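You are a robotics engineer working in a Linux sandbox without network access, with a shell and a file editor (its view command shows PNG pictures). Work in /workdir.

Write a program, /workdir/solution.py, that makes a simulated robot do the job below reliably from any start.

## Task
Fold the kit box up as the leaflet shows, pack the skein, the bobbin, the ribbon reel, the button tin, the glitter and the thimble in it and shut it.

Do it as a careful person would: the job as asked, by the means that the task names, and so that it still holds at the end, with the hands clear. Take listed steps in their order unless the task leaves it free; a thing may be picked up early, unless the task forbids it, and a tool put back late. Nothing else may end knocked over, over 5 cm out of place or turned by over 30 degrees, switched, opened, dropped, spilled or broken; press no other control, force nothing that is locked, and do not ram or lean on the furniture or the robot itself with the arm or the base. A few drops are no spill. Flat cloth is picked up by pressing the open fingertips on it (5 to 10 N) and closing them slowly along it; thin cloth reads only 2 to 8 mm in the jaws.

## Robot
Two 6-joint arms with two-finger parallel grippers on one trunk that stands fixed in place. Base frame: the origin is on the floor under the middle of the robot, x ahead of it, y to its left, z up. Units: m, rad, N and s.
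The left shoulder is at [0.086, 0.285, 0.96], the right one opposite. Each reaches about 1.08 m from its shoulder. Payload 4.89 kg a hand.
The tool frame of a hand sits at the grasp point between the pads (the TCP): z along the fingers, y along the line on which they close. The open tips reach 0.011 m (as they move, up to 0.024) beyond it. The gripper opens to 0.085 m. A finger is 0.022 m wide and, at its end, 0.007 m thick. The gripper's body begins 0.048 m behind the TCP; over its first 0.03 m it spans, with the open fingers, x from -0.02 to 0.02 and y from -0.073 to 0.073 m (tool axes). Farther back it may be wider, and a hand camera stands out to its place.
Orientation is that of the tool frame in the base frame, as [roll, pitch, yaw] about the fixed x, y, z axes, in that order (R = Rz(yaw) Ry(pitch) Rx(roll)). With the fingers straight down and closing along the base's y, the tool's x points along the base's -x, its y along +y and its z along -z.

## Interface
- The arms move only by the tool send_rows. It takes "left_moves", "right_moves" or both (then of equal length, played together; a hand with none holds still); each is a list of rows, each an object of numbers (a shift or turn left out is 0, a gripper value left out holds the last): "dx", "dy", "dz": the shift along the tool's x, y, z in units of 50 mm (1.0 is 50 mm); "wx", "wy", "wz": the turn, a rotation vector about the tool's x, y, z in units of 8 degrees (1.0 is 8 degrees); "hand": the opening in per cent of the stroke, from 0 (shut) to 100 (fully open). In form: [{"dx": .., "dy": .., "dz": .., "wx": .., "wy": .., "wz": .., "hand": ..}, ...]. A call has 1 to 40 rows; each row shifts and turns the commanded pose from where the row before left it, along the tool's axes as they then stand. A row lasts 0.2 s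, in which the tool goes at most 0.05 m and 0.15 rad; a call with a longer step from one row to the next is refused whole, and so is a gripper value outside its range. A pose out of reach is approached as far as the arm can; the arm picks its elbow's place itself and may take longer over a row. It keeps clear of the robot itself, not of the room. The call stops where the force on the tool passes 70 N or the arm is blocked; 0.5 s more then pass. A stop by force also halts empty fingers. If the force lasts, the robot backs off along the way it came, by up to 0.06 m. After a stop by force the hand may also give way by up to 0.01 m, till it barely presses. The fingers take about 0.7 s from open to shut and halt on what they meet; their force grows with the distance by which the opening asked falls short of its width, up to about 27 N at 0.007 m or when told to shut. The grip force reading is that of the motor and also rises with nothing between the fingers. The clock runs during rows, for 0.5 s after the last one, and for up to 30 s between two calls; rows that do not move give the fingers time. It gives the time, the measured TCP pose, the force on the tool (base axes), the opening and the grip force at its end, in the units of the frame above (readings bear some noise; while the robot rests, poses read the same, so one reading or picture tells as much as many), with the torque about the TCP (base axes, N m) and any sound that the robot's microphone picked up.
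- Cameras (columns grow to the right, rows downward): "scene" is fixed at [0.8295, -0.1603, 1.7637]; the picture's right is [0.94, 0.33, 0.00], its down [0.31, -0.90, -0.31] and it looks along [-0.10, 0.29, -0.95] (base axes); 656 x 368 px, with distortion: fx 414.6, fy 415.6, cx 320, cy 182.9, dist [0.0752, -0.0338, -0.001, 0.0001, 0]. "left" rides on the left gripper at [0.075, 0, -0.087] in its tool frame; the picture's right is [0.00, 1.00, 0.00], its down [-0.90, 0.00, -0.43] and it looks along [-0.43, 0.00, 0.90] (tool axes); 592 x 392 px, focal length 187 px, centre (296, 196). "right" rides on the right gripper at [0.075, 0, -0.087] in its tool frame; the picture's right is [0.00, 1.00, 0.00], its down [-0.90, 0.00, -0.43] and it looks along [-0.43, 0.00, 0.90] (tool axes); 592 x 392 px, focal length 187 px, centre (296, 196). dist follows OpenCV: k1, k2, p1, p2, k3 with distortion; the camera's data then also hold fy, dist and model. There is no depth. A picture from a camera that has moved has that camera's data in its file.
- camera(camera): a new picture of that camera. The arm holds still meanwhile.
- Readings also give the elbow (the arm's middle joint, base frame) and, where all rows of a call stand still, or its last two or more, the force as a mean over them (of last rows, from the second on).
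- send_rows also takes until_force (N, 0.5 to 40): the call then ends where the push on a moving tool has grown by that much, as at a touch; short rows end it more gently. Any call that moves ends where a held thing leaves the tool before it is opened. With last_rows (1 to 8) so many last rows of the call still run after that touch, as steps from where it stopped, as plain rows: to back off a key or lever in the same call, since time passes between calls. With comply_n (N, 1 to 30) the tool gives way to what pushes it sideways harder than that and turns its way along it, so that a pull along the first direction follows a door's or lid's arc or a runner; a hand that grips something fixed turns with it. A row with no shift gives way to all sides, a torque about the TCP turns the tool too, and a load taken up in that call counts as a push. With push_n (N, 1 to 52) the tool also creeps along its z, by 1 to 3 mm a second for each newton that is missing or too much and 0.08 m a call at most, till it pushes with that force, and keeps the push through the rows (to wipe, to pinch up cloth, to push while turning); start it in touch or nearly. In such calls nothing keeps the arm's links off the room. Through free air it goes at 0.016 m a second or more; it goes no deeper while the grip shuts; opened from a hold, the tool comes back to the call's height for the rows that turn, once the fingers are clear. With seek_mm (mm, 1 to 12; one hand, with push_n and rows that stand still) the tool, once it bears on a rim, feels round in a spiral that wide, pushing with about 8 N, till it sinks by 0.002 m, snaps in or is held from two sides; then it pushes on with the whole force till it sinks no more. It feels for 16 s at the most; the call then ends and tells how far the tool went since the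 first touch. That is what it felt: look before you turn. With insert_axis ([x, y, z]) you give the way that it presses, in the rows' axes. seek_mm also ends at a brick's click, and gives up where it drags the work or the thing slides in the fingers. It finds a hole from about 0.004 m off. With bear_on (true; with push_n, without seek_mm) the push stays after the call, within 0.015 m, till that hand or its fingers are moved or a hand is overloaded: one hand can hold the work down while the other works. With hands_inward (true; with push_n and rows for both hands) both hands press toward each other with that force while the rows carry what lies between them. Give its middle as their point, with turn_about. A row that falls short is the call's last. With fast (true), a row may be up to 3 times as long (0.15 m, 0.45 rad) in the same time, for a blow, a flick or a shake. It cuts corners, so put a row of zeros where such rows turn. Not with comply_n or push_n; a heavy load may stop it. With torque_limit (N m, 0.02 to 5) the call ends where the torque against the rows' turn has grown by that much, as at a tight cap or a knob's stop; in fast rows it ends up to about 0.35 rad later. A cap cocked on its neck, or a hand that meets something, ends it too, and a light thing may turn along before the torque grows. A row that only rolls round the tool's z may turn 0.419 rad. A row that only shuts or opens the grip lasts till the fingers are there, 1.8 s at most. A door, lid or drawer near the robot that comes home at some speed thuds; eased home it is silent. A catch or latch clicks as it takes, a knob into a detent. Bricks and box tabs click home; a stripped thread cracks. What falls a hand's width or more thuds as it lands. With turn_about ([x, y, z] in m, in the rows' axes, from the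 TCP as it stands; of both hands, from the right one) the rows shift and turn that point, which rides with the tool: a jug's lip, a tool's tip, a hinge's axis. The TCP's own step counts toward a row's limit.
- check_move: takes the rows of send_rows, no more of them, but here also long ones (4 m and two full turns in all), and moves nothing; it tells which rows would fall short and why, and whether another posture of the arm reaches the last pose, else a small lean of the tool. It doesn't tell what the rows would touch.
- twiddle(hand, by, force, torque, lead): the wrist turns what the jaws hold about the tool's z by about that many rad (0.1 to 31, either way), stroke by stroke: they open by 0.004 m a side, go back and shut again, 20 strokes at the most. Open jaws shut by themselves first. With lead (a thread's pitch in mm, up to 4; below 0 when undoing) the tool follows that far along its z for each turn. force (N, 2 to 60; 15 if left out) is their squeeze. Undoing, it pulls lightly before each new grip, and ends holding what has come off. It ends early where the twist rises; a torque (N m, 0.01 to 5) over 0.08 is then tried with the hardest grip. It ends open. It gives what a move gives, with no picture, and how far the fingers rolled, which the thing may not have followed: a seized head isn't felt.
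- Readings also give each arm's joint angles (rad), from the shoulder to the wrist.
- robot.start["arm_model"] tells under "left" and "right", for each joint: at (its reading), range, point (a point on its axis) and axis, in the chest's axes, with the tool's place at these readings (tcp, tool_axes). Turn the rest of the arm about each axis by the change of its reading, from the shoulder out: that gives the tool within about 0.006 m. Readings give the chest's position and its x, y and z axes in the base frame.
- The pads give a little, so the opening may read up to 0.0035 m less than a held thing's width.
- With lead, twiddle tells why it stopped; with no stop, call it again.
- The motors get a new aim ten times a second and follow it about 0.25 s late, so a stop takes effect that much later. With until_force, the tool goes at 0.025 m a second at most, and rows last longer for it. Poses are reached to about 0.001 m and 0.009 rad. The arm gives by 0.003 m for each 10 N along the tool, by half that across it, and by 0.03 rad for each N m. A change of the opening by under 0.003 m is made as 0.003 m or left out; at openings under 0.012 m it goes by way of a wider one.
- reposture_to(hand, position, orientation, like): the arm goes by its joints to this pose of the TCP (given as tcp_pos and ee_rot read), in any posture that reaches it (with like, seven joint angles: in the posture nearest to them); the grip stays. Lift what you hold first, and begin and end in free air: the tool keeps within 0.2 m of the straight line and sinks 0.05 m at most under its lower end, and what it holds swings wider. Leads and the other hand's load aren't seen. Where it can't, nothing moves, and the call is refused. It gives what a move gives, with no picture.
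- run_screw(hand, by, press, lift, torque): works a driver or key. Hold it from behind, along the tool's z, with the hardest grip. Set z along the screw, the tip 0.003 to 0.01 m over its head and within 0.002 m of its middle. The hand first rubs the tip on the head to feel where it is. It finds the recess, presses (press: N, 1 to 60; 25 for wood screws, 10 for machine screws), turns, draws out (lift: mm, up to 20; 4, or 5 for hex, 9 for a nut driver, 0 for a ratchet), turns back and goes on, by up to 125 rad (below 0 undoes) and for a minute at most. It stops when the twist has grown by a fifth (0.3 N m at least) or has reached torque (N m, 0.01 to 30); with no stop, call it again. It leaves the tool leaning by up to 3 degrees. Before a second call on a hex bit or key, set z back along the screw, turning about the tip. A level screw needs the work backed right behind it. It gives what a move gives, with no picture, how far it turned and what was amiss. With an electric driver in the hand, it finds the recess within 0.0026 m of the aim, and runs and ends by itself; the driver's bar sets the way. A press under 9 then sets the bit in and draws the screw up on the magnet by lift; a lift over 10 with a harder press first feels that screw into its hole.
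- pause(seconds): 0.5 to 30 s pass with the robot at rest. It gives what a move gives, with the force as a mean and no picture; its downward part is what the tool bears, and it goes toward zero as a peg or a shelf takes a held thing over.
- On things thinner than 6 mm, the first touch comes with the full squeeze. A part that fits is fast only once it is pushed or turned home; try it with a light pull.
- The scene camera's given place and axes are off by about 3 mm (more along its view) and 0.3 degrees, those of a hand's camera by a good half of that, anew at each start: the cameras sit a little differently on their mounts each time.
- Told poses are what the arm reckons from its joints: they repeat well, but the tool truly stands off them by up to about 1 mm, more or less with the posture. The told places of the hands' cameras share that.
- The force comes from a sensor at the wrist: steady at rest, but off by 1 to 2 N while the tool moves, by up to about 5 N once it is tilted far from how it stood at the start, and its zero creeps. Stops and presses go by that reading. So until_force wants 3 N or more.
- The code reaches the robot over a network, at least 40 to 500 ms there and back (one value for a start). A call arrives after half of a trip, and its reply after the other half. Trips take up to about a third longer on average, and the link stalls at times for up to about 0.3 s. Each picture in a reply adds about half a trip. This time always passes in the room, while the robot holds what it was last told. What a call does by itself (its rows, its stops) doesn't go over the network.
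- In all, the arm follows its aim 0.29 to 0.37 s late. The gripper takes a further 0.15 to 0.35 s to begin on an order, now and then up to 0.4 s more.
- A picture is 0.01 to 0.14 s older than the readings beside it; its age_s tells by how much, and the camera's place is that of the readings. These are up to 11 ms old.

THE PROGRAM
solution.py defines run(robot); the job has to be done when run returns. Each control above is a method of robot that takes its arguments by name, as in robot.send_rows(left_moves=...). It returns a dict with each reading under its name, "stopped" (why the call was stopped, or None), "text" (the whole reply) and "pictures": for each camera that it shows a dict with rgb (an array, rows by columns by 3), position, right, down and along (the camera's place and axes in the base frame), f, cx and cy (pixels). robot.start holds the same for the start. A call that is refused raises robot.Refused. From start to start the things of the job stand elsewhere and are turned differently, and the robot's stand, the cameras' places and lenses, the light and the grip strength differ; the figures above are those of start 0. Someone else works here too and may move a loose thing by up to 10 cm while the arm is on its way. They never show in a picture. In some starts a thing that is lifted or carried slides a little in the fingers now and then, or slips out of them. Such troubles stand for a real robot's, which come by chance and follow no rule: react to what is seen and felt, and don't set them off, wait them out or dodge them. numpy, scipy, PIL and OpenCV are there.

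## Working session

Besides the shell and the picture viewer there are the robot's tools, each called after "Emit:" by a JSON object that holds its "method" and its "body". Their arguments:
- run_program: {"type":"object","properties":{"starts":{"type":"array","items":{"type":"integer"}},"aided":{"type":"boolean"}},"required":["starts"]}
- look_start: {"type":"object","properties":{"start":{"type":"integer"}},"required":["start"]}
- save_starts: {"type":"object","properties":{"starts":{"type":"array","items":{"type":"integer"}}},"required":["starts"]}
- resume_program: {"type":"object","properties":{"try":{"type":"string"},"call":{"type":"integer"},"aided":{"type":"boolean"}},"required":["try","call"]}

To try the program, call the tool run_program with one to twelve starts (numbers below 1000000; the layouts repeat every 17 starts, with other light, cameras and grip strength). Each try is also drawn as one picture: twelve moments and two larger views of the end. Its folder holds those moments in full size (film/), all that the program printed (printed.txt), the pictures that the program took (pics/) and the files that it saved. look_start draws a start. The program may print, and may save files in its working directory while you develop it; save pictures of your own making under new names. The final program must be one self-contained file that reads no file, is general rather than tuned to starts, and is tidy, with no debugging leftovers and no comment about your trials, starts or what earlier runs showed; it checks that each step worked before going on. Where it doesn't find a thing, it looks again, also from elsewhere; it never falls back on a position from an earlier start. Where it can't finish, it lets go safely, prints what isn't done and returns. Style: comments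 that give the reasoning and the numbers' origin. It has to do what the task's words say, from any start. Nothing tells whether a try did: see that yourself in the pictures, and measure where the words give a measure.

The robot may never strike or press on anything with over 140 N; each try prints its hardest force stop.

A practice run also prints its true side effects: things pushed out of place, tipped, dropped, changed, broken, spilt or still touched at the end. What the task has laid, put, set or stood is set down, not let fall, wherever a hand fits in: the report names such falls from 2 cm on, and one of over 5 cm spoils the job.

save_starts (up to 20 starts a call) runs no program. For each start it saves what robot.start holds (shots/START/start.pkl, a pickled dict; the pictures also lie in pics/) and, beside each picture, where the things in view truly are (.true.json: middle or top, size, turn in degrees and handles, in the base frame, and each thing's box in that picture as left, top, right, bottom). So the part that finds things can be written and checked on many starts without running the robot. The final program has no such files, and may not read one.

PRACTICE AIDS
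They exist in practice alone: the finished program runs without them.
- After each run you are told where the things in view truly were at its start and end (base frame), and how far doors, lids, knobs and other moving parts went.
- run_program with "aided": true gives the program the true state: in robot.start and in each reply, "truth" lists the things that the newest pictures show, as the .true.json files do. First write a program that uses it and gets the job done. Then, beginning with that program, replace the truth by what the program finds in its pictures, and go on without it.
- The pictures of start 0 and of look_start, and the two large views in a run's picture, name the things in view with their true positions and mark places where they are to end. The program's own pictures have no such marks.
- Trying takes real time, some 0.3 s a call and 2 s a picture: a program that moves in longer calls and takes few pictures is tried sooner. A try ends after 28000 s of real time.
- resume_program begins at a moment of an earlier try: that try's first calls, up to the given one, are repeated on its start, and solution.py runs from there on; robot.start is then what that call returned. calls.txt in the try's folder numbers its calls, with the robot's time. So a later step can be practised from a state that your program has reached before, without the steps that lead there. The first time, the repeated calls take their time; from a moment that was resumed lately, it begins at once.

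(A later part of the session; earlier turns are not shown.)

View /workdir/tmp/a.png

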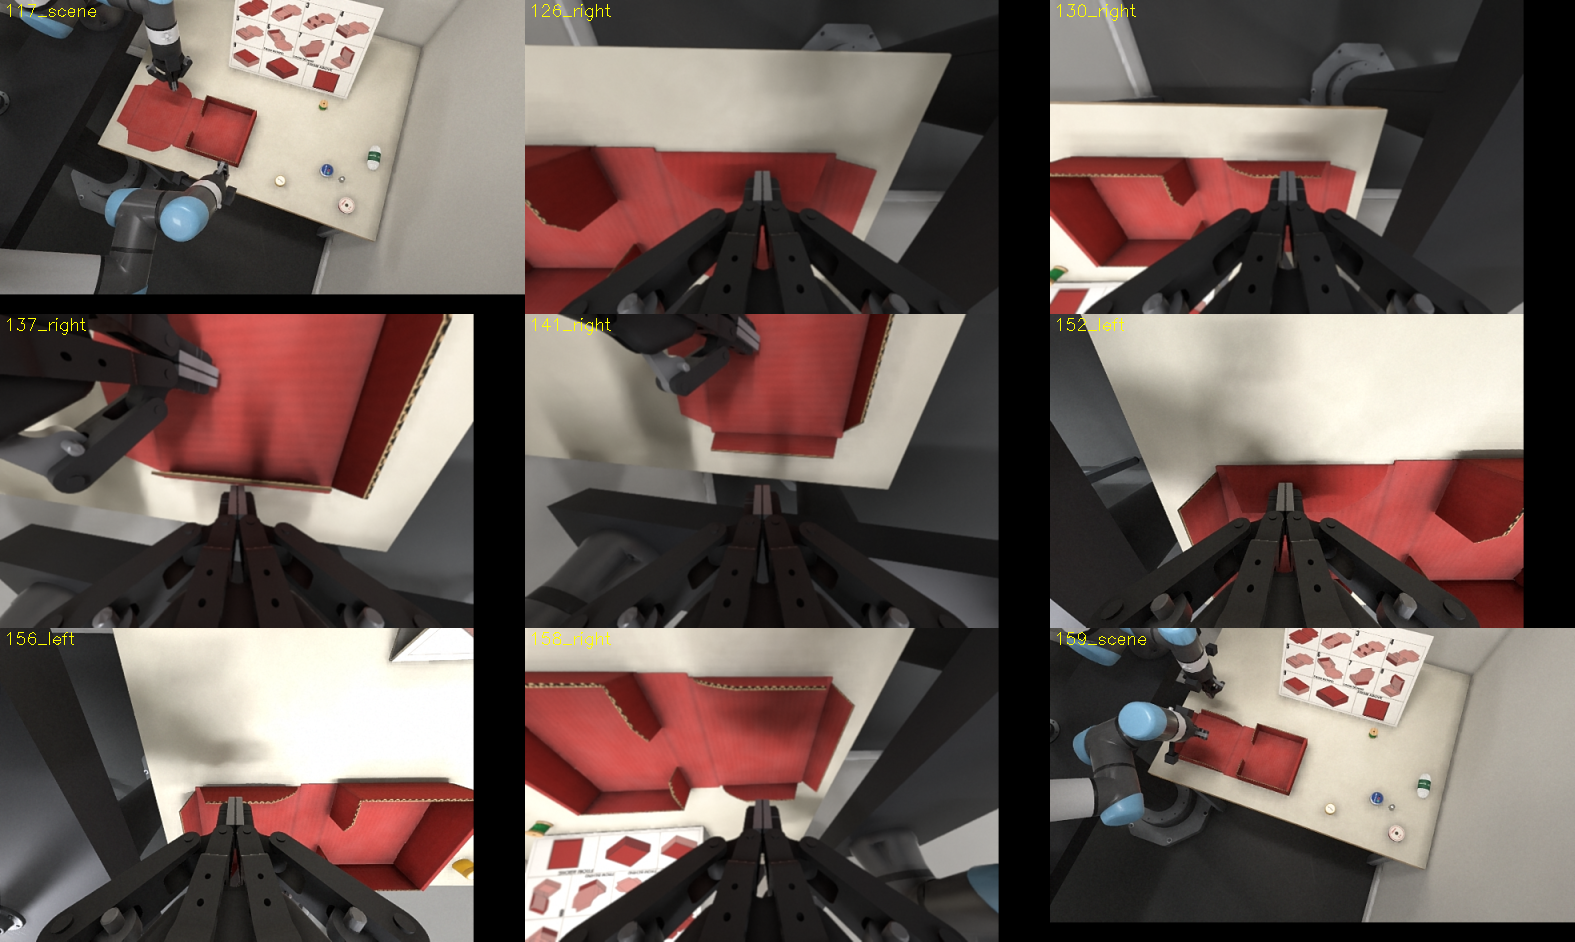

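```bash
cd /workdir && ls && cat lib0.py && cat mk.py && cat e.py
```

```text
e.py
kin.py
lib0.py
mk.py
mont.py
p.sh
pics
runs
shots
solution.py
start0
tmp
tools.py
import numpy as np, cv2, math, pickle
from scipy.spatial.transform import Rotation as Rot
np.set_printoptions(suppress=True,precision=1,linewidth=200)
def unit(v):
    v=np.asarray(v,float); return v/np.linalg.norm(v)
def rot(axis,deg): return Rot.from_rotvec(unit(axis)*np.radians(deg)).as_matrix()
def tool(cam_deg,lean_to=0,lean=0):
    """fingers down, camera toward azimuth cam_deg; wrist leaning toward azimuth lean_to"""
    x=rot([0,0,1],cam_deg)[:,0]; z=np.array([0,0,-1.]); R=np.column_stack([x,np.cross(z,x),z])
    return rot(rot([0,0,1],lean_to)[:,1],lean)@R
def sin(d): return math.sin(math.radians(d))
def cos(d): return math.cos(math.radians(d))
class Bot:
    def __init__(s,robot,o=(0.626,0.231),yaw=13.2):
        s.r=robot; s.last=robot.start; s.o=np.array([o[0],o[1],0.74]); s.B=rot([0,0,1],yaw); s.n=0
        if 'left_tcp_pos' not in s.last: s.last=robot.pause(seconds=0.5)
        s.cmd={h:s.pose(h) for h in ('left','right')}
    def pose(s,h):
        R=Rot.from_euler('xyz',s.last[h+'_ee_rot']).as_matrix(); p=np.array(s.last[h+'_tcp_pos'])
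        return s.B.T@(p-s.o)*1000, s.B.T@R
    def tip(s,h,off=(0,0,24)):
        p,R=s.pose(h); return p+R@np.array(off)
    def F(s,h): return s.B.T@np.array(s.last[h+'_ft_force'])
    def rows(s,p,R,p1,R1,step=40,turn=0.13):
        rv=Rot.from_matrix(R.T@R1).as_rotvec()
        n=max(1,math.ceil(np.linalg.norm(p1-p)/step),math.ceil(np.linalg.norm(rv)/turn))
        out=[]
        for i in range(n):
            Ri=R@Rot.from_rotvec(rv*i/n).as_matrix()
            d=Ri.T@((p1-p)/n)/50; w=np.degrees(rv/n)/8
            out.append(dict(dx=d[0],dy=d[1],dz=d[2],wx=w[0],wy=w[1],wz=w[2]))
        return out
    def send(s,h,rows,end,**kw):
        for i in range(0,len(rows),40):
            s.last=s.r.send_rows(**{h+'_moves':[{k:float(v) for k,v in r.items()} for r in rows[i:i+40]]},**kw); s.n+=1
            if s.last['stopped']: break
        s.cmd[h]=s.pose(h) if s.last['stopped'] or 'push_n' in kw else end
        return s.last
    def say(s,h,tag='',off=(0,0,24)):
        ex=[l[:150] for l in s.last['text'].split('\n') if not l.startswith(('left','right','chest','time_s')) and 'as much as was asked' not in l]
        print(s.n,tag,h[0],'tip',s.tip(h,off),'F',s.F(h),'w',s.last[h+'_width'],'STOP' if s.last['stopped'] else '',ex or '')
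    def path(s,h,pts,hand=None,step=40,off=(0,0,24),tag='',**kw):
        p,R=s.cmd[h]; rows=[]
        for q in pts:
            if isinstance(q,tuple) and len(q)==2: p1,R1=q
            else: p1,R1=q,R
            p1=np.array(p1,float)-R1@np.array(off,float)
            rows+=s.rows(p,R,p1,R1,step); p,R=p1,R1
        if hand is not None: rows[0]['hand']=hand
        s.send(h,rows,(p,R),**kw)
        if tag is not None: s.say(h,tag,off)
    def go(s,h,p1,R1=None,**kw):
        s.path(h,[(p1,s.cmd[h][1] if R1 is None else R1)],**kw)
    def by(s,h,d,step=40,hand=None,tag='',**kw):
        p,R=s.cmd[h]; e=(p+np.array(d,float),R); rows=s.rows(p,R,*e,step)
        if hand is not None: rows[0]['hand']=hand
        s.send(h,rows,e,**kw)
        if tag is not None: s.say(h,tag)
    def look(s,c,only=None):
        r=s.r.camera(camera=c); s.n+=1
        T=r.get('truth') or []
        if isinstance(T,dict): T=T.get('things',T)
        out=[]
        for t in T:
            if 'now' in t and abs(t['now'])>0.6: out.append(f"{t['name'][8:]}={t['now']:.0f}")
            elif t['name']=='kit box': out.append(f"BOX {s.B.T@(np.array(t['centre'])-s.o)*1000} y{t['yaw']} t{t['tilt']}")
        print(s.n,'look',c,'; '.join(out)); return r
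L,R='left','right'
V=lambda *a:np.array(a,float)
UP=V(0,0,1)
def az(v): return math.degrees(math.atan2(v[1],v[0]))
def reframe(b,o,yaw):
    W={h:(b.B@p+b.o*1000,b.B@Rr) for h,(p,Rr) in b.cmd.items()}
    b.o=np.array([o[0],o[1],0.74]); b.B=rot(UP,yaw)
    b.cmd={h:(b.B.T@(p-b.o*1000),b.B.T@Rr) for h,(p,Rr) in W.items()}
def reloc(b,c='scene'):
    T=b.look(c)['truth']; T=T.get('things',T) if isinstance(T,dict) else T
    box=[t for t in T if t['name']=='kit box'][0]; A=[V(0,0)]; P=[V(*box['centre'][:2])]
    for t in T:
        k={'kit box right side':(0,91.5),'kit box left side':(0,-91.5),'kit box front wall':(86.5,0),'kit box back wall':(-86.5,0)}.get(t['name'])
        if k: A.append(V(*k)/1000); P.append(V(*t['pivot'][:2]))
    A=np.array(A); P=np.array(P); a=A-A.mean(0); p=P-P.mean(0)
    y=math.degrees(math.atan2((a[:,0]*p[:,1]-a[:,1]*p[:,0]).sum(),(a*p).sum())) if len(A)>2 else box['yaw']-90
    y=(y+box['yaw']-90)/2
    o=P.mean(0)-rot(UP,y)[:2,:2]@A.mean(0); reframe(b,o,y); print('frame',np.round(o*1000,1),round(y,2))
def reach(w): return 24-57.2+math.sqrt(57.5**2-(w/2-5.5)**2)
def wait(b,h,t): b.last=b.r.pause(seconds=t); b.n+=1; b.say(h,'held')
def hold(b,h,uv,Rt,z=3):
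    drop=abs(Rt[2,0])*11+abs(Rt[2,1])*7
    b.path(h,[(V(*uv,90),Rt),(V(*uv,z+drop+6),Rt)],hand=0,tag=None)
    b.go(h,V(*uv,z+drop-12),step=9,tag='hold')
def up(b,h,z=110):
    p=b.cmd[h][0]+b.cmd[h][1]@V(0,0,24); b.go(h,V(p[0],p[1],z),tag=None)
def panel(H,out,r,t,face=0,n=UP): return H+r*(out*cos(t)+n*sin(t))+face*(n*cos(t)-out*sin(t))
def pry(b,h,H,out,r,Rt,pen=7.5,to=50):
    off=V(0,0,24)-11*np.sign(Rt[:,0]@out)*V(1,0,0)
    E=panel(H,out,r,0); E[2]=0
    b.path(h,[(E+out*7+UP*80,Rt),E+out*7+UP*6],off=off,hand=0,tag=None)
    b.path(h,[E+out*6-UP*1.5,E+out*2-UP*1.5,E-out*pen-UP*1.5],step=4,off=off,tag='bite')
    b.path(h,[panel(H,out,r-pen,t,-2.5) for t in np.linspace(0,to,11)[1:]],off=off,tag='pry')
    return off
def over(b,h,H,out,r,off,t0,t1,rho,secs):
    P=[panel(H,out,r+8,52,-2),panel(H,out,r+10,t0)+V(0,0,-4),panel(H,out,r+10,t0)*V(1,1,0)+V(0,0,5)]
    for t in np.arange(t0,t1,7).tolist()+[t1]:
        q=panel(H,out,r,t,-1.5)-UP*(r-rho) if t<90 else panel(H,out,rho,t,-1.5)
        q[2]=max(q[2],4); P.append(q)
    b.path(h,P,off=off,step=20,tag='over'); wait(b,h,secs)
    b.path(h,[panel(H,out,rho,t,-2) for t in np.arange(t1,90,-15)]+[panel(H,out,rho,90,-25),panel(H,out,rho,90,-25)+UP*50],off=off,step=20,tag=None)
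def side(b,h,s,Rt,u=0):
    H=V(u,s*91.5,1.5); out=V(0,s,0)
    off=pry(b,h,H,out,50.7,Rt); over(b,h,H,out,50.7,off,20,137,41,5)
def support(Rt,d):
    return 11*abs(Rt[:,0]@d)+7.5*abs(Rt[:,1]@d)
def ear(b,h,s,e,Rt,t1=150,secs=2):
    H=V(e*83,s*94,18); out=V(e,0,0); n=V(0,-s,0)
    def at(t,rho=38,gap=0):
        m=-(n*cos(t)-out*sin(t)); return panel(H,out,rho,t,0,n)+m*(1.5+gap+support(Rt,m))
    b.path(h,[(at(0,gap=16)+UP*70,Rt),at(0,gap=16)],tag=None)
    b.path(h,[at(t) for t in np.arange(0,t1+1,10)],tag=f'ear{s}{e}',step=12)
    b.look(h)
    wait(b,h,secs)
    b.path(h,[at(t) for t in np.arange(t1,75,-20)]+[at(70),at(70)+UP*70],tag=None,step=25)
    b.look(h)
def hpath(b,h,pts,tag=''):
    """pts: (tcp,R,opening mm), one row each (split if long)"""
    p,Rr=b.cmd[h]; rows=[]
    for p1,R1,w in pts:
        rs=b.rows(p,Rr,p1,R1,30); rs[0]['hand']=min(100,max(0,w/0.85)); rows+=rs; p,Rr=p1,R1
    b.send(h,rows,(p,Rr)); b.say(h,tag)
def front(b,h,Rt,v=0):
    H=V(86.5,v,1.5); out=V(1,0,0); r=105.5
    off=V(0,-7*np.sign(Rt[:,1]@out),24)
    E=V(192,v,0); pen=4.5
    b.path(h,[(E+out*7+UP*80,Rt),E+out*7+UP*6],off=off,hand=0,tag=None)
    b.path(h,[E+out*6-UP*1.5,E+out*2-UP*1.5,E-out*pen-UP*1.5],step=4,off=off,tag='bite')
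    b.path(h,[panel(H,out,r-pen,t,-2.5) for t in np.linspace(0,20,7)[1:]],off=off,tag='pry'); b.look(h)
    b.path(h,[panel(H,out,r-pen,t,-2.5) for t in np.linspace(20,42,6)[1:]],off=off,tag='pry'); b.look(h)
    b.path(h,[panel(H,out,r+8,42,-2),panel(H,out,r+10,18),V(202,v,6)],off=off,step=20,tag='out'); b.look(h)
    b.path(h,[panel(H,out,r,t,-1.5)-UP*min(14,panel(H,out,r,t)[2]-5) for t in np.arange(12,98,6)],off=off,step=20,tag='up'); b.look(h)
    T=V(86.5,v,53)
    b.path(h,[panel(T,UP,42,t,-1.5,-out) for t in np.arange(20,81,10)],off=off,step=20,tag='over'); b.look(h)
    return off
def roll(b,h,Rt,v=0):
    def at(uB,z,w): return (V(uB+w/2,v,z+reach(w)),Rt,w)
    hpath(b,h,[at(52.5,61,w) for w in (12,20,28,36,44,44)],'open'); b.look(h)
    def down(be):
        u=83-36*cos(be)-1.5*sin(be)-3*be/90; return at(u,53-36*sin(be)+1.5*cos(be),90-u+3*cos(be))
    for grp in ((0,10,20,30),(38,46,54),(60,66,72),(78,84,90)):
        hpath(b,h,[down(be) for be in grp],f'down{grp[-1]}'); b.look(h)
    hpath(b,h,[(V(83.2,v,17+24),Rt,0)],'pinch'); wait(b,h,2); b.look(h)
    b.by(h,[0,0,0],hand=40); up(b,h); b.look(h)
def front(b,h,Rt,v=0):
    H=V(86.5,v,1.5); out=V(1,0,0); H1=V(140,v,1.5)
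    off=V(0,-7*np.sign(Rt[:,1]@out),24)
    E=V(192,v,0); pen=7.5
    b.path(h,[(E+out*7+UP*80,Rt),E+out*7+UP*6],off=off,hand=0,tag=None)
    b.path(h,[E+out*6-UP*1.5,E+out*2-UP*1.5,E-out*pen-UP*1.5],step=4,off=off,tag='bite')
    b.path(h,[panel(H1,out,52-pen,t,-2.5) for t in np.linspace(0,30,7)[1:]],off=off,tag='pry'); b.look(h)
    b.path(h,[panel(H1,out,52-pen,t,-2.5) for t in np.linspace(30,62,6)[1:]],off=off,tag='pry'); b.look(h)
    b.path(h,[panel(H1,out,60,62,-2),panel(H1,out,62,28),V(202,v,4)],off=off,step=20,tag='out'); b.look(h)
    r=102
    for ts in ((8,14,20,26,32),(38,44,50,56,62),(68,74,80,86,92,98,104)):
        b.path(h,[panel(H,out,r-(t>20)*3,t,-1.5)-UP*min(14,panel(H,out,r,t)[2]-5) for t in ts],off=off,step=20,tag='up'); b.look(h)
    T=V(86.5,v,53)
    b.path(h,[panel(T,UP,42,t,-1.5,-out) for t in np.arange(40,81,10)],off=off,step=20,tag='over'); b.look(h)
    return off
_look=Bot.look
def look2(s,c,only=('wall','left side','right side')):
    r=s.r.camera(camera=c); s.n+=1
    T=r.get('truth') or []; T=T.get('things',T) if isinstance(T,dict) else T
    out=[f"{t['name'][8:]}={t['now']:.0f}" for t in T if 'now' in t and abs(t['now'])>0.6 and any(o in t['name'] for o in s.only)]
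    out+=[f"BOX {s.B.T@(np.array(t['centre'])-s.o)*1000} y{t['yaw']} t{t['tilt']}" for t in T if t['name']=='kit box']
    print(s.n,'  look',c,'; '.join(sorted(out))); return r
Bot.look=look2; Bot.only=('',)
def front(b,h,Rt,v=0):
    H=V(86.5,v,1.5); out=V(1,0,0); H1=V(140,v,1.5)
    off=V(0,-7*np.sign(Rt[:,1]@out),24)
    E=V(192,v,0); pen=7.5
    b.path(h,[(E+out*7+UP*80,Rt),E+out*7+UP*6],off=off,hand=0,tag=None)
    b.path(h,[E+out*6-UP*1.5,E+out*2-UP*1.5,E-out*pen-UP*1.5],step=4,off=off,tag='bite')
    b.path(h,[panel(H1,out,52-pen,t,-2.5) for t in np.linspace(0,62,12)[1:]],off=off,tag='pry')
    b.path(h,[panel(H1,out,60,62,-2),panel(H1,out,62,28),V(202,v,4)],off=off,step=20,tag='out')
    r=102; T=V(86.5,v,53)
    b.path(h,[panel(H,out,r-(t>20)*3,t,-1.5)-UP*min(14,panel(H,out,r,t)[2]-5) for t in range(8,105,6)]+[panel(T,UP,42,t,-1.5,-out) for t in np.arange(40,81,10)],off=off,step=20,tag='over'); b.look(h)
    return off
def side(b,h,s,Rt,u=0,t1=156):
    H=V(u,s*91.5,1.5); out=V(0,s,0)
    off=pry(b,h,H,out,50.7,Rt); over(b,h,H,out,50.7,off,20,t1,41,5)
def over(b,h,H,out,r,off,t0,t1,rho,secs):
    P=[panel(H,out,r+8,52,-2),panel(H,out,r+10,t0)+V(0,0,-4),panel(H,out,r+10,t0)*V(1,1,0)+V(0,0,5)]
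    for t in np.arange(t0,t1,7).tolist()+[t1]:
        q=panel(H,out,r,t,-1.5)-UP*(r-rho) if t<90 else panel(H,out,rho,t,-1.5)
        q[2]=max(q[2],4); P.append(q)
    b.path(h,P,off=off,step=20,tag='over'); b.look(h); wait(b,h,secs-1)
    b.path(h,[panel(H,out,rho,t,-2) for t in np.arange(t1,100,-15)]+[panel(H,out,rho,95,-20),panel(H,out,rho,95,-20)+UP*50],off=off,step=20,tag=None)
def ear(b,h,s,e,Rt,t1=150,secs=2,t0=-30):
    H=V(e*83,s*92.5,18); out=V(e,0,0); n=V(0,-s,0)
    def at(t,rho=38,gap=0):
        m=-(n*cos(t)-out*sin(t)); return panel(H,out,rho,t,0,n)+m*(1.5+gap+support(Rt,m))
    b.path(h,[(at(t0,gap=8)+UP*70,Rt),at(t0,gap=8)]+[at(t) for t in np.arange(t0,t1+1,12)],tag=f'ear{s}{e}',step=30)
    wait(b,h,secs)
    b.path(h,[at(t) for t in np.arange(t1,75,-20)]+[at(70),at(70)+UP*70],tag=None,step=25)
STATE=None
_init=Bot.__init__
def init2(s,robot,*a,**k):
    _init(s,robot,*a,**k)
    if STATE:
        extra=s.last is not robot.start
        s.n=STATE['n']+extra; s.o=np.array(STATE['o']); s.B=np.array(STATE['B']); s.cmd={h:(np.array(p),np.array(r)) for h,(p,r) in STATE['cmd'].items()}
def keep(s):
    open('state.txt','a').write(repr(dict(n=s.n,o=s.o.tolist(),B=s.B.tolist(),cmd={h:(p.tolist(),r.tolist()) for h,(p,r) in s.cmd.items()}))+'\n')
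Bot.__init__=init2
def wrap(name):
    f=getattr(Bot,name)
    def g(s,*a,**k):
        r=f(s,*a,**k); keep(s); return r
    setattr(Bot,name,g)
wrap('send'); wrap('look')
_wait=wait
def wait(b,h,t): _wait(b,h,t); keep(b)
def side(b,h,s,Rt,u=0,t1=172):
    H=V(u,s*91.5,1.5); out=V(0,s,0)
    off=pry(b,h,H,out,50.7,Rt); over(b,h,H,out,50.7,off,20,t1,43,5)
def side(b,h,s,Rt,u=0,t1=164):
    H=V(u,s*91.5,1.5); out=V(0,s,0)
    off=pry(b,h,H,out,50.7,Rt); over(b,h,H,out,50.7,off,20,t1,43,5)
def ear(b,h,s,e,cam,t1=140,secs=2,t0=-40):
    H=V(e*83,s*91.5,9); out=V(e,0,0); n=V(0,-s,0)
    def at(t,rho=40,gap=0,z=0):
        m=-(n*cos(t)-out*sin(t)); Rt=tool(cam,az(m),np.interp(t,[0,100],[4,11]))
        return (panel(H,out,rho,t,0,n)+m*(1.5+gap+support(Rt,m))+UP*z,Rt)
    b.path(h,[at(t0,gap=8,z=75),at(t0,gap=8)]+[at(t) for t in np.arange(t0,t1+1,15)],tag=f'ear{s}{e}',step=30)
    b.look(h)
    wait(b,h,secs)
    b.path(h,[at(t) for t in np.arange(t1,75,-20)]+[at(65),at(65,z=75)],tag=None,step=25)
def roll2(b,A,B_):
    off=V(0,7*np.sign(tool(90)[0,1]),24)
    b.path(A,[(V(47,0,57),tool(90,150,8))],step=10,tag='lean'); b.look(A)
    Rr=tool(180,-90,30); offr=V(0,7*np.sign(-Rr[2,1]),24)
    b.path(B_,[V(-30,-50,85),(V(30,-70,90),Rr),V(81,-32,80)],tag='round')
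    for z in (54,48,42):
        b.path(B_,[V(80,-28,z)],off=offr,step=5,tag=f'z{z}'); b.look(A)
    def c(be,rho=37,deep=2.):
        Hh=V(80,0,53.5)
        return Hh+rho*V(-cos(be),0,-sin(be))+(1.5-deep)*V(-sin(be),0,cos(be))
    for grp in ((5,15,25),(35,45),(55,65),(75,82),(90,),):
        b.path(A,[(c(be,38),tool(90,170,8+be/8)) for be in grp],off=off,step=10,tag=f'b{grp[-1]}'); b.say(B_); b.look(A)
    b.by(A,[3,0,0],tag='more'); b.look(A)
    b.by(A,[3,0,0],tag='more'); b.look(A)
def roll3(b,A,B_,v=-10):
    off=V(-11,0,24)
    b.path(A,[(V(46,v,58),tool(135,180,8)),(V(46,v,57),tool(180,180,15))],step=10,tag='lean'); b.look(A)
    Rr=tool(180,-90,30); offr=V(0,7*np.sign(-Rr[2,1]),24); Rs=tool(130,-90,30)
    b.path(B_,[V(-30,-90,85),(V(30,-110,90),Rr),V(94,v-50,80),V(95,v,70)],tag='round')
    for u,z in ((93,57),(88,51),(84,46),(81,42)):
        b.path(B_,[V(u,v,z)],off=offr,step=4,tag=f'z{z}'); b.look(A)
    def c(be,rho=37,deep=2.):
        Hh=V(80,v,53.5+3*max(0,be-60)/30)
        return Hh+rho*V(-cos(be),0,-sin(be))+(1.5-deep)*V(-sin(be),0,cos(be))
    def down(*grp):
        b.path(A,[(c(be,40),tool(180,180,15+be/9)) for be in grp],off=off,step=10,tag=f'b{grp[-1]}'); b.say(B_); b.look(A)
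    down(5,15,25); down(35,45,55)
    b.path(B_,[(V(83,v,44),Rs)],off=offr,tag='rolled'); b.look(A)
    down(65,72); down(80,85); down(90)
    b.by(A,[3,0,0],tag='more'); b.look(A)
    b.path(B_,[(V(83,v,43),Rr)],off=offr,tag='flat'); b.look(A)
    b.by(A,[2,0,-2],tag='more'); b.look(A)
    b.by(B_,[-1,0,-4],tag='more'); b.look(A)
    b.by(A,[-25,0,0],tag='away'); b.look(A)
    b.by(B_,[0,0,40],tag='away'); b.look(A)
def side(b,h,s,Rt,u=0,t1=168):
    H=V(u,s*91.5,1.5); out=V(0,s,0)
    off=pry(b,h,H,out,50.7,Rt); over(b,h,H,out,50.7,off,20,t1,43,5)
def ear(b,h,s,e,cam,t1=162,secs=3,t0=-48):
    H=V(e*83,s*91.5,9); out=V(e,0,0); n=V(0,-s,0)
    def at(t,rho=40,gap=0,z=0):
        m=-(n*cos(t)-out*sin(t)); Rt=tool(cam,az(m),np.interp(t,[0,100],[4,11]))
        return (panel(H,out,rho,t,0,n)+m*(1.5+gap+support(Rt,m))+UP*z,Rt)
    b.path(h,[at(t0,gap=8,z=75),at(t0,gap=8)]+[at(t) for t in np.arange(t0,t1+1,15)],tag=f'ear{s}{e}',step=30)
    b.look(h)
    wait(b,h,secs)
    b.path(h,[at(t) for t in np.arange(t1,85,-20)]+[at(72),at(72,z=75)],tag=None,step=25)
def front(b,h,Rt,v=0):
    H=V(86.5,v,1.5); out=V(1,0,0); H1=V(140,v,1.5)
    off=V(-11*np.sign(Rt[:,0]@out),0,24)
    E=V(192,v,0); pen=7.5
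    b.path(h,[(E+out*7+UP*80,Rt),E+out*7+UP*6],off=off,hand=0,tag=None)
    b.path(h,[E+out*6-UP*1.5,E+out*2-UP*1.5,E-out*pen-UP*1.5],step=4,off=off,tag='bite')
    b.path(h,[panel(H1,out,52-pen,t,-2.5) for t in np.linspace(0,62,12)[1:]],off=off,tag='pry')
    b.path(h,[panel(H1,out,60,62,-2),panel(H1,out,62,28),V(202,v,4)],off=off,step=20,tag='out')
    r=102; T=V(86.5,v,53)
    b.path(h,[panel(H,out,r-(t>20)*3,t,-1.5)-UP*min(14,panel(H,out,r,t)[2]-5) for t in range(8,105,6)]+[panel(T,UP,42,t,-1.5,-out) for t in np.arange(40,81,10)],off=off,step=20,tag='over'); b.look(h)
    return off
def roll4(b,A,B_,v=0):
    off=V(-11,0,24)
    b.path(A,[(V(48,v,58),tool(180,180,15))],step=10,tag='lean'); b.look(A)
    Rr=tool(180,-90,30); offr=V(0,7*np.sign(-Rr[2,1]),24); Rs=tool(130,-90,30)
    b.path(B_,[V(-30,-100,75),(V(30,-120,90),Rr),V(86,v-50,80),V(86,v,70)],tag='round')
    for u,z in ((85,52),(84,43)):
        b.path(B_,[V(u,v,z)],off=offr,step=5,tag=f'z{z}'); b.look(A)
    def c(be,rho=37,deep=2.):
        Hh=V(80,v,53.5+3*max(0,be-60)/30)
        return Hh+rho*V(-cos(be),0,-sin(be))+(1.5-deep)*V(-sin(be),0,cos(be))
    def down(*grp):
        b.path(A,[(c(be,40),tool(180,180,15+be/9)) for be in grp],off=off,step=10,tag=f'b{grp[-1]}'); b.say(B_); b.look(A)
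    down(5,15,25); down(35,45,55); wait(b,A,2)
    b.path(B_,[(V(84,v,44),Rs)],off=offr,tag='rolled'); b.look(A)
    down(65,72); down(80,85); down(90)
    b.by(A,[2,0,0],tag='more'); b.look(A)
    b.path(B_,[(V(83,v,42),tool(160,-90,30))],off=offr,tag='half'); b.look(A)
    b.path(B_,[(V(82,v,40),Rr)],off=offr,tag='flat'); b.look(A)
    b.by(A,[2,0,-2],tag='more'); b.look(A)
def roll5(b,A,B_,v=15,w=-25):
    off=V(-11,0,24)
    b.path(A,[(V(48,v,58),tool(180,180,18))],step=10,tag='lean'); b.look(A)
    Rr=tool(180,-90,30); offr=V(0,-7,24); Rs=tool(130,-90,30)
    b.path(B_,[V(-35,-35,75),(V(20,-110,100),Rs),V(92,w-50,85),V(92,w,70)],tag='round')
    b.path(B_,[V(86,w,52),V(84,w,40)],off=offr,step=5,tag='press'); b.look(A)
    def c(be,rho=37,deep=2.):
        Hh=V(80.5,v,56)
        return Hh+rho*V(-cos(be),0,-sin(be))+(1.5-deep)*V(-sin(be),0,cos(be))
    def down(*grp):
        b.path(A,[(c(be,42),tool(180,180,18+be/9)) for be in grp],off=off,step=10,tag=f'b{grp[-1]}'); b.say(B_); b.look(A)
    down(5,15,25); down(35,45,55); down(65,72); down(80,85); down(90)
    b.by(A,[3,0,-2],tag='more'); b.look(A)
    b.path(B_,[(V(83,w,39),tool(155,-90,30))],off=offr,tag='half'); b.look(A)
    b.path(B_,[(V(82,w,37),Rr)],off=offr,tag='flat'); b.look(A)
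    b.by(A,[2,0,-2],tag='more'); b.look(A)
    b.by(A,[-25,0,0],tag='away'); b.look(A)
    b.by(B_,[0,0,50],tag='away'); b.look(A)
def roll6(b,A,B_,v=8,w=-17):
    off=V(-11,0,24)
    b.path(A,[(V(48,v,58),tool(180,180,20))],step=10,tag='lean')
    Rr=tool(180,-90,30); offr=V(0,-7,24); Rs=tool(130,-90,30)
    b.path(B_,[V(-35,-35,75),(V(20,-110,100),Rs),V(92,w-50,85),V(92,w,70)],tag='round')
    b.path(B_,[V(86,w,52),V(83,w,34)],off=offr,step=6,tag='press'); b.look(A)
    def c(be,rho=37,deep=2.):
        Hh=V(80.5,v,54)
        return Hh+rho*V(-cos(be),0,-sin(be))+(1.5-deep)*V(-sin(be),0,cos(be))
    b.path(A,[(c(be,42+be/20),tool(180,180,20+be/7)) for be in range(5,70,10)],off=off,step=10,tag='b65'); b.say(B_); b.look(A)
    for u,z in ((68,14),(73,17),(77,19),(81,21),(84,22),(87,22)):
        b.path(A,[V(u,v,z)],off=off,step=5,tag=f'u{u}'); b.say(B_); b.look(A)
    b.path(A,[V(84,v,12)],off=off,step=3,tag='drag'); b.look(A)
    b.path(B_,[(V(81,w,34),Rr)],off=offr,tag='flat'); b.look(A)
    b.by(A,[-25,0,3],tag='away'); b.look(A)
    b.by(B_,[0,0,60],tag='away'); b.look(A)
def both(b,pts,offs,tag='',step=10):
    """pts: list of {hand:(tip,R)}"""
    cur=dict(b.cmd); rows={L:[],R:[]}
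    for P in pts:
        nxt={h:((np.array(P[h][0],float)-P[h][1]@offs[h],P[h][1]) if h in P else cur[h]) for h in (L,R)}
        n=max(len(b.rows(*cur[h],*nxt[h],step)) for h in (L,R))
        for h in (L,R):
            (p,Ra),(p1,R1)=cur[h],nxt[h]; rv=Rot.from_matrix(Ra.T@R1).as_rotvec()
            for i in range(n):
                d=(Ra@Rot.from_rotvec(rv*i/n).as_matrix()).T@((p1-p)/n)/50; w=np.degrees(rv/n)/8
                rows[h].append(dict(zip(('dx','dy','dz','wx','wy','wz'),map(float,[*d,*w]))))
        cur=nxt
    b.last=b.r.send_rows(left_moves=rows[L],right_moves=rows[R]); b.n+=1
    b.cmd={h:b.pose(h) for h in (L,R)} if b.last['stopped'] else cur
    keep(b); b.say(L,tag,offs[L]); b.say(R,tag,offs[R])
def roll7(b,A,B_,v=-6,w=-11):
    off=V(-11,0,24)
    b.path(A,[(V(48,v,58),tool(180,180,22))],step=10,tag='lean')
    Rr=tool(180,-90,30); offr=V(0,-7,24); Rs=tool(130,-90,30)
    b.path(B_,[V(-35,-35,75),(V(20,-120,100),Rs),V(92,w-50,85),V(92,w,70)],tag='round')
    b.path(B_,[V(86,w,52),V(83,w,34)],off=offr,step=6,tag='press'); b.look(A)
    def c(be,rho=37,deep=2.):
        Hh=V(80.5,v,54)
        return Hh+rho*V(-cos(be),0,-sin(be))+(1.5-deep)*V(-sin(be),0,cos(be))
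    b.path(A,[(c(be,42+be/20),tool(180,180,22+be/7)) for be in range(5,70,10)],off=off,step=10,tag='b65'); b.say(B_); b.look(A)
    Ra=b.cmd[A][1]; offs={A:off,B_:offr}
    for u,z,ub in ((68,14,80),(73,17,78),(77,19,77),(81,21,76),(84,22,75),(87,22,74),(89,21,73)):
        both(b,[{A:(V(u,v,z),Ra),B_:(V(ub,w,34),Rs)}],offs,f'u{u}',5); b.look(A)
    both(b,[{A:(V(84,v,12),Ra),B_:(V(78,w,34),Rs)}],offs,'drag',3); b.look(A)
    b.path(B_,[(V(79,w,34),Rr)],off=offr,tag='flat'); b.look(A)
    both(b,[{A:(V(55,v,17),Ra),B_:(V(84,w,34),Rr)}],offs,'away',10); b.look(A)
    b.by(B_,[0,0,60],tag='away'); b.look(A)
def flap(b,h,H,out,r,Rt,t1,secs=4):
    off=pry(b,h,H,out,r,Rt,pen=7)
    P=[panel(H,out,r+8,52,-2),panel(H,out,r+10,20)+V(0,0,-4),panel(H,out,r+10,20)*V(1,1,0)+V(0,0,4)]
    rho=r-9
    for t in np.arange(20,t1,7).tolist()+[t1]:
        q=panel(H,out,r,t,-1.5)-UP*(r-rho) if t<90 else panel(H,out,rho,t,-1.5)
        q[2]=max(q[2],4); P.append(q)
    b.path(h,P,off=off,step=20,tag='over'); b.look(h); wait(b,h,secs)
    b.path(h,[panel(H,out,rho,t,-2) for t in np.arange(t1,100,-15)]+[panel(H,out,rho,95,-20),panel(H,out,rho,95,-20)+UP*60],off=off,step=20,tag=None); b.look(h)
import sys,glob
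# mk.py exp.py [run call]
s=open('/workdir/lib0.py').read()
if len(sys.argv)>2:
    d=glob.glob(f'/workdir/runs/{sys.argv[2]}*')[0]
    st=[eval(l) for l in open(d+'/state.txt')]
    s+='STATE='+repr([x for x in st if x['n']==int(sys.argv[3])][-1])+'\n'
open('/workdir/solution.py','w').write(s+open(sys.argv[1]).read())
def run(robot):
    b=Bot(robot); b.only=('wing','flap','lid','back')
    b.go(R,[84,-150,150],tag=None); b.path(L,[V(30,0,120),(V(-150,40,150),tool(135,100,20))],tag=None)
    reloc(b,'scene')
    b.go(R,[-235,-170,130],tool(-90),tag=None)
    hold(b,L,(-205,25),tool(80,70,22))
    flap(b,R,V(-235,-87,1.5),V(0,-1,0),42.5,tool(-90),160)
    b.go(R,[-370,-20,100],tool(0),tag=None)
    flap(b,R,V(-301,0,1.5),V(-1,0,0),42.5,tool(0,-90,10),130)
    up(b,L,120); b.go(L,[-235,160,120],tool(90),tag=None)
    b.go(R,[-210,-25,110],tool(-90,-80,22),tag=None)
    hold(b,R,(-210,-20),tool(-90,-80,22))
    flap(b,L,V(-235,87,1.5),V(0,1,0),42.5,tool(90),160)
    up(b,R,130); b.look(R); b.look('scene')
```

```bash
cd /workdir && cat kin.py tools.py mont.py p.sh; nproc; free -g; python3 -c "import sys; print(sys.version)"; python3 -c "import numpy, scipy, cv2; print(numpy.__version__, scipy.__version__, cv2.__version__)"
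```

```text
import numpy as np, math
from scipy.spatial.transform import Rotation as Rot
def ik(side,p,R):
    """p mm base frame. returns q(6), points"""
    m=np.array([1,-1. if side=='left' else 1,1])
    p=p*m; z=R[:,2]*m; x=R[:,0]*m
    base=np.array([60,-420,960.])
    W=p-242*z-base
    rho=math.hypot(W[0],W[1])
    if rho<140: return None
    q0=math.atan2(W[1],W[0])-math.asin(134/rho)
    er=np.array([math.cos(q0),math.sin(q0),0]); el=np.array([-er[1],er[0],0])
    d=np.cross(z,el); s=np.linalg.norm(d); d/=s
    w=W-100*d; r,h=w@er,w[2]; D=math.hypot(r,h)
    c=(D*D-425**2-392**2)/(2*425*392)
    if abs(c)>1: return None
    q2=math.acos(c); q1=math.atan2(r,h)-math.atan2(392*math.sin(q2),425+392*math.cos(q2))
    q3=q1+q2+math.atan2(d[2],d@er)
    q4=math.atan2(s,z@el)
    q5=math.atan2(np.cross(-d,x)@z,-d@x)
    return np.array([q0,q1,q2,q3,q4,q5])
if __name__=='__main__':
    import pickle
    for i in (0,5,13):
        d=pickle.load(open(f'shots/{i}/start.pkl','rb'))
        for h in ('left','right'):
            print(np.round(ik(h,np.array(d[h+'_tcp_pos'])*1000,Rot.from_euler('xyz',d[h+'_ee_rot']).as_matrix()),3),d[h+'_joint angles'])
    # check against the product of exponentials for a random posture
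    for h in ('left','right'):
        M=d['arm_model'][h]; q=np.array([0.3,0.5,0,1.2,2.1,1.1,-0.8]); p=np.array(M['tcp']); R=np.array(M['tool_axes']).T
        for j in range(6,-1,-1):
            if j==2: continue
            Q=Rot.from_rotvec(np.array(M['axis'][j])*(q[j]-M['at'][j])).as_matrix(); c=np.array(M['point'][j]); p=c+Q@(p-c); R=Q@R
        print(np.round(ik(h,(p+[0,0,0.96])*1000,R),3),q)
import cv2,json,numpy as np
def load(p):
    c=json.load(open(p+'.json')); c={k:(np.array(v) if isinstance(v,list) else v) for k,v in c.items()}
    c['rgb']=cv2.imread(p+'.png')[:,:,::-1].copy(); return c
def project(c,P):
    d=P-c['position']; x=d@c['right']; y=d@c['down']; z=d@c['along']
    x=x/z; y=y/z
    if 'dist' in c:
        k1,k2,p1,p2,k3=c['dist']; r2=x*x+y*y; f=1+k1*r2+k2*r2*r2+k3*r2**3
        x,y=x*f+2*p1*x*y+p2*(r2+2*x*x), y*f+p1*(r2+2*y*y)+2*p2*x*y
    return np.stack([c['f']*x+c['cx'],c.get('fy',c['f'])*y+c['cy']],-1)
def rect(c,o,yaw,ur,vr,res,z):
    u=np.arange(ur[0],ur[1],res); v=np.arange(vr[1],vr[0],-res)
    U,V=np.meshgrid(u,v); cs,sn=np.cos(yaw),np.sin(yaw)
    P=np.stack([o[0]+U*cs-V*sn,o[1]+U*sn+V*cs,U*0+z],-1)
    m=(project(c,P)-0.5).astype(np.float32)
    return cv2.remap(c['rgb'],m[...,0],m[...,1],cv2.INTER_CUBIC)
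import sys,glob,cv2,numpy as np
# mont.py run cols scale names...
run=glob.glob(f'/workdir/runs/{sys.argv[1]}*')[0]; cols=int(sys.argv[2]); sc=float(sys.argv[3])
fs=sorted(glob.glob(run+'/pics/*.png'))
fs=[f for f in fs if '/000_' not in f]
sel=sys.argv[4:]
if sel and sel[0].startswith('last'): fs=fs[-int(sel[0][4:]):]
elif sel and ':' in sel[0]: a,b=sel[0].split(':'); fs=fs[int(a or 0):(int(b) if b else None)]
elif sel: fs=[fs[int(i)] for i in sel]
ims=[]
for f in fs:
    im=cv2.imread(f); c=np.zeros((392,656 if any('scene' in g for g in fs) else 592,3),np.uint8); c[:im.shape[0],:im.shape[1]]=im
    c=cv2.resize(c,None,fx=sc,fy=sc,interpolation=cv2.INTER_CUBIC if sc>1 else cv2.INTER_AREA)
    cv2.putText(c,f.split('/')[-1][:-4],(4,16),0,0.55,(0,255,255),1); ims.append(c)
while len(ims)%cols: ims.append(ims[0]*0)
cv2.imwrite('/workdir/tmp/a.png',np.vstack([np.hstack(ims[i:i+cols]) for i in range(0,len(ims),cols)]))
cd /workdir; d=$(ls -dt runs/* | head -1); echo $d; cut -c1-${W:-220} $d/printed.txt | tail -${1:-200}; date +%T
2
               total        used        free      shared  buff/cache   available
Mem:               3           0           3           0           0           3
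Swap:              0           0           0
3.13.15 (main, Aug  5 2026, 12:25:43) [GCC 15.3.0]
2.3.5 1.16.1 4.12.0
```

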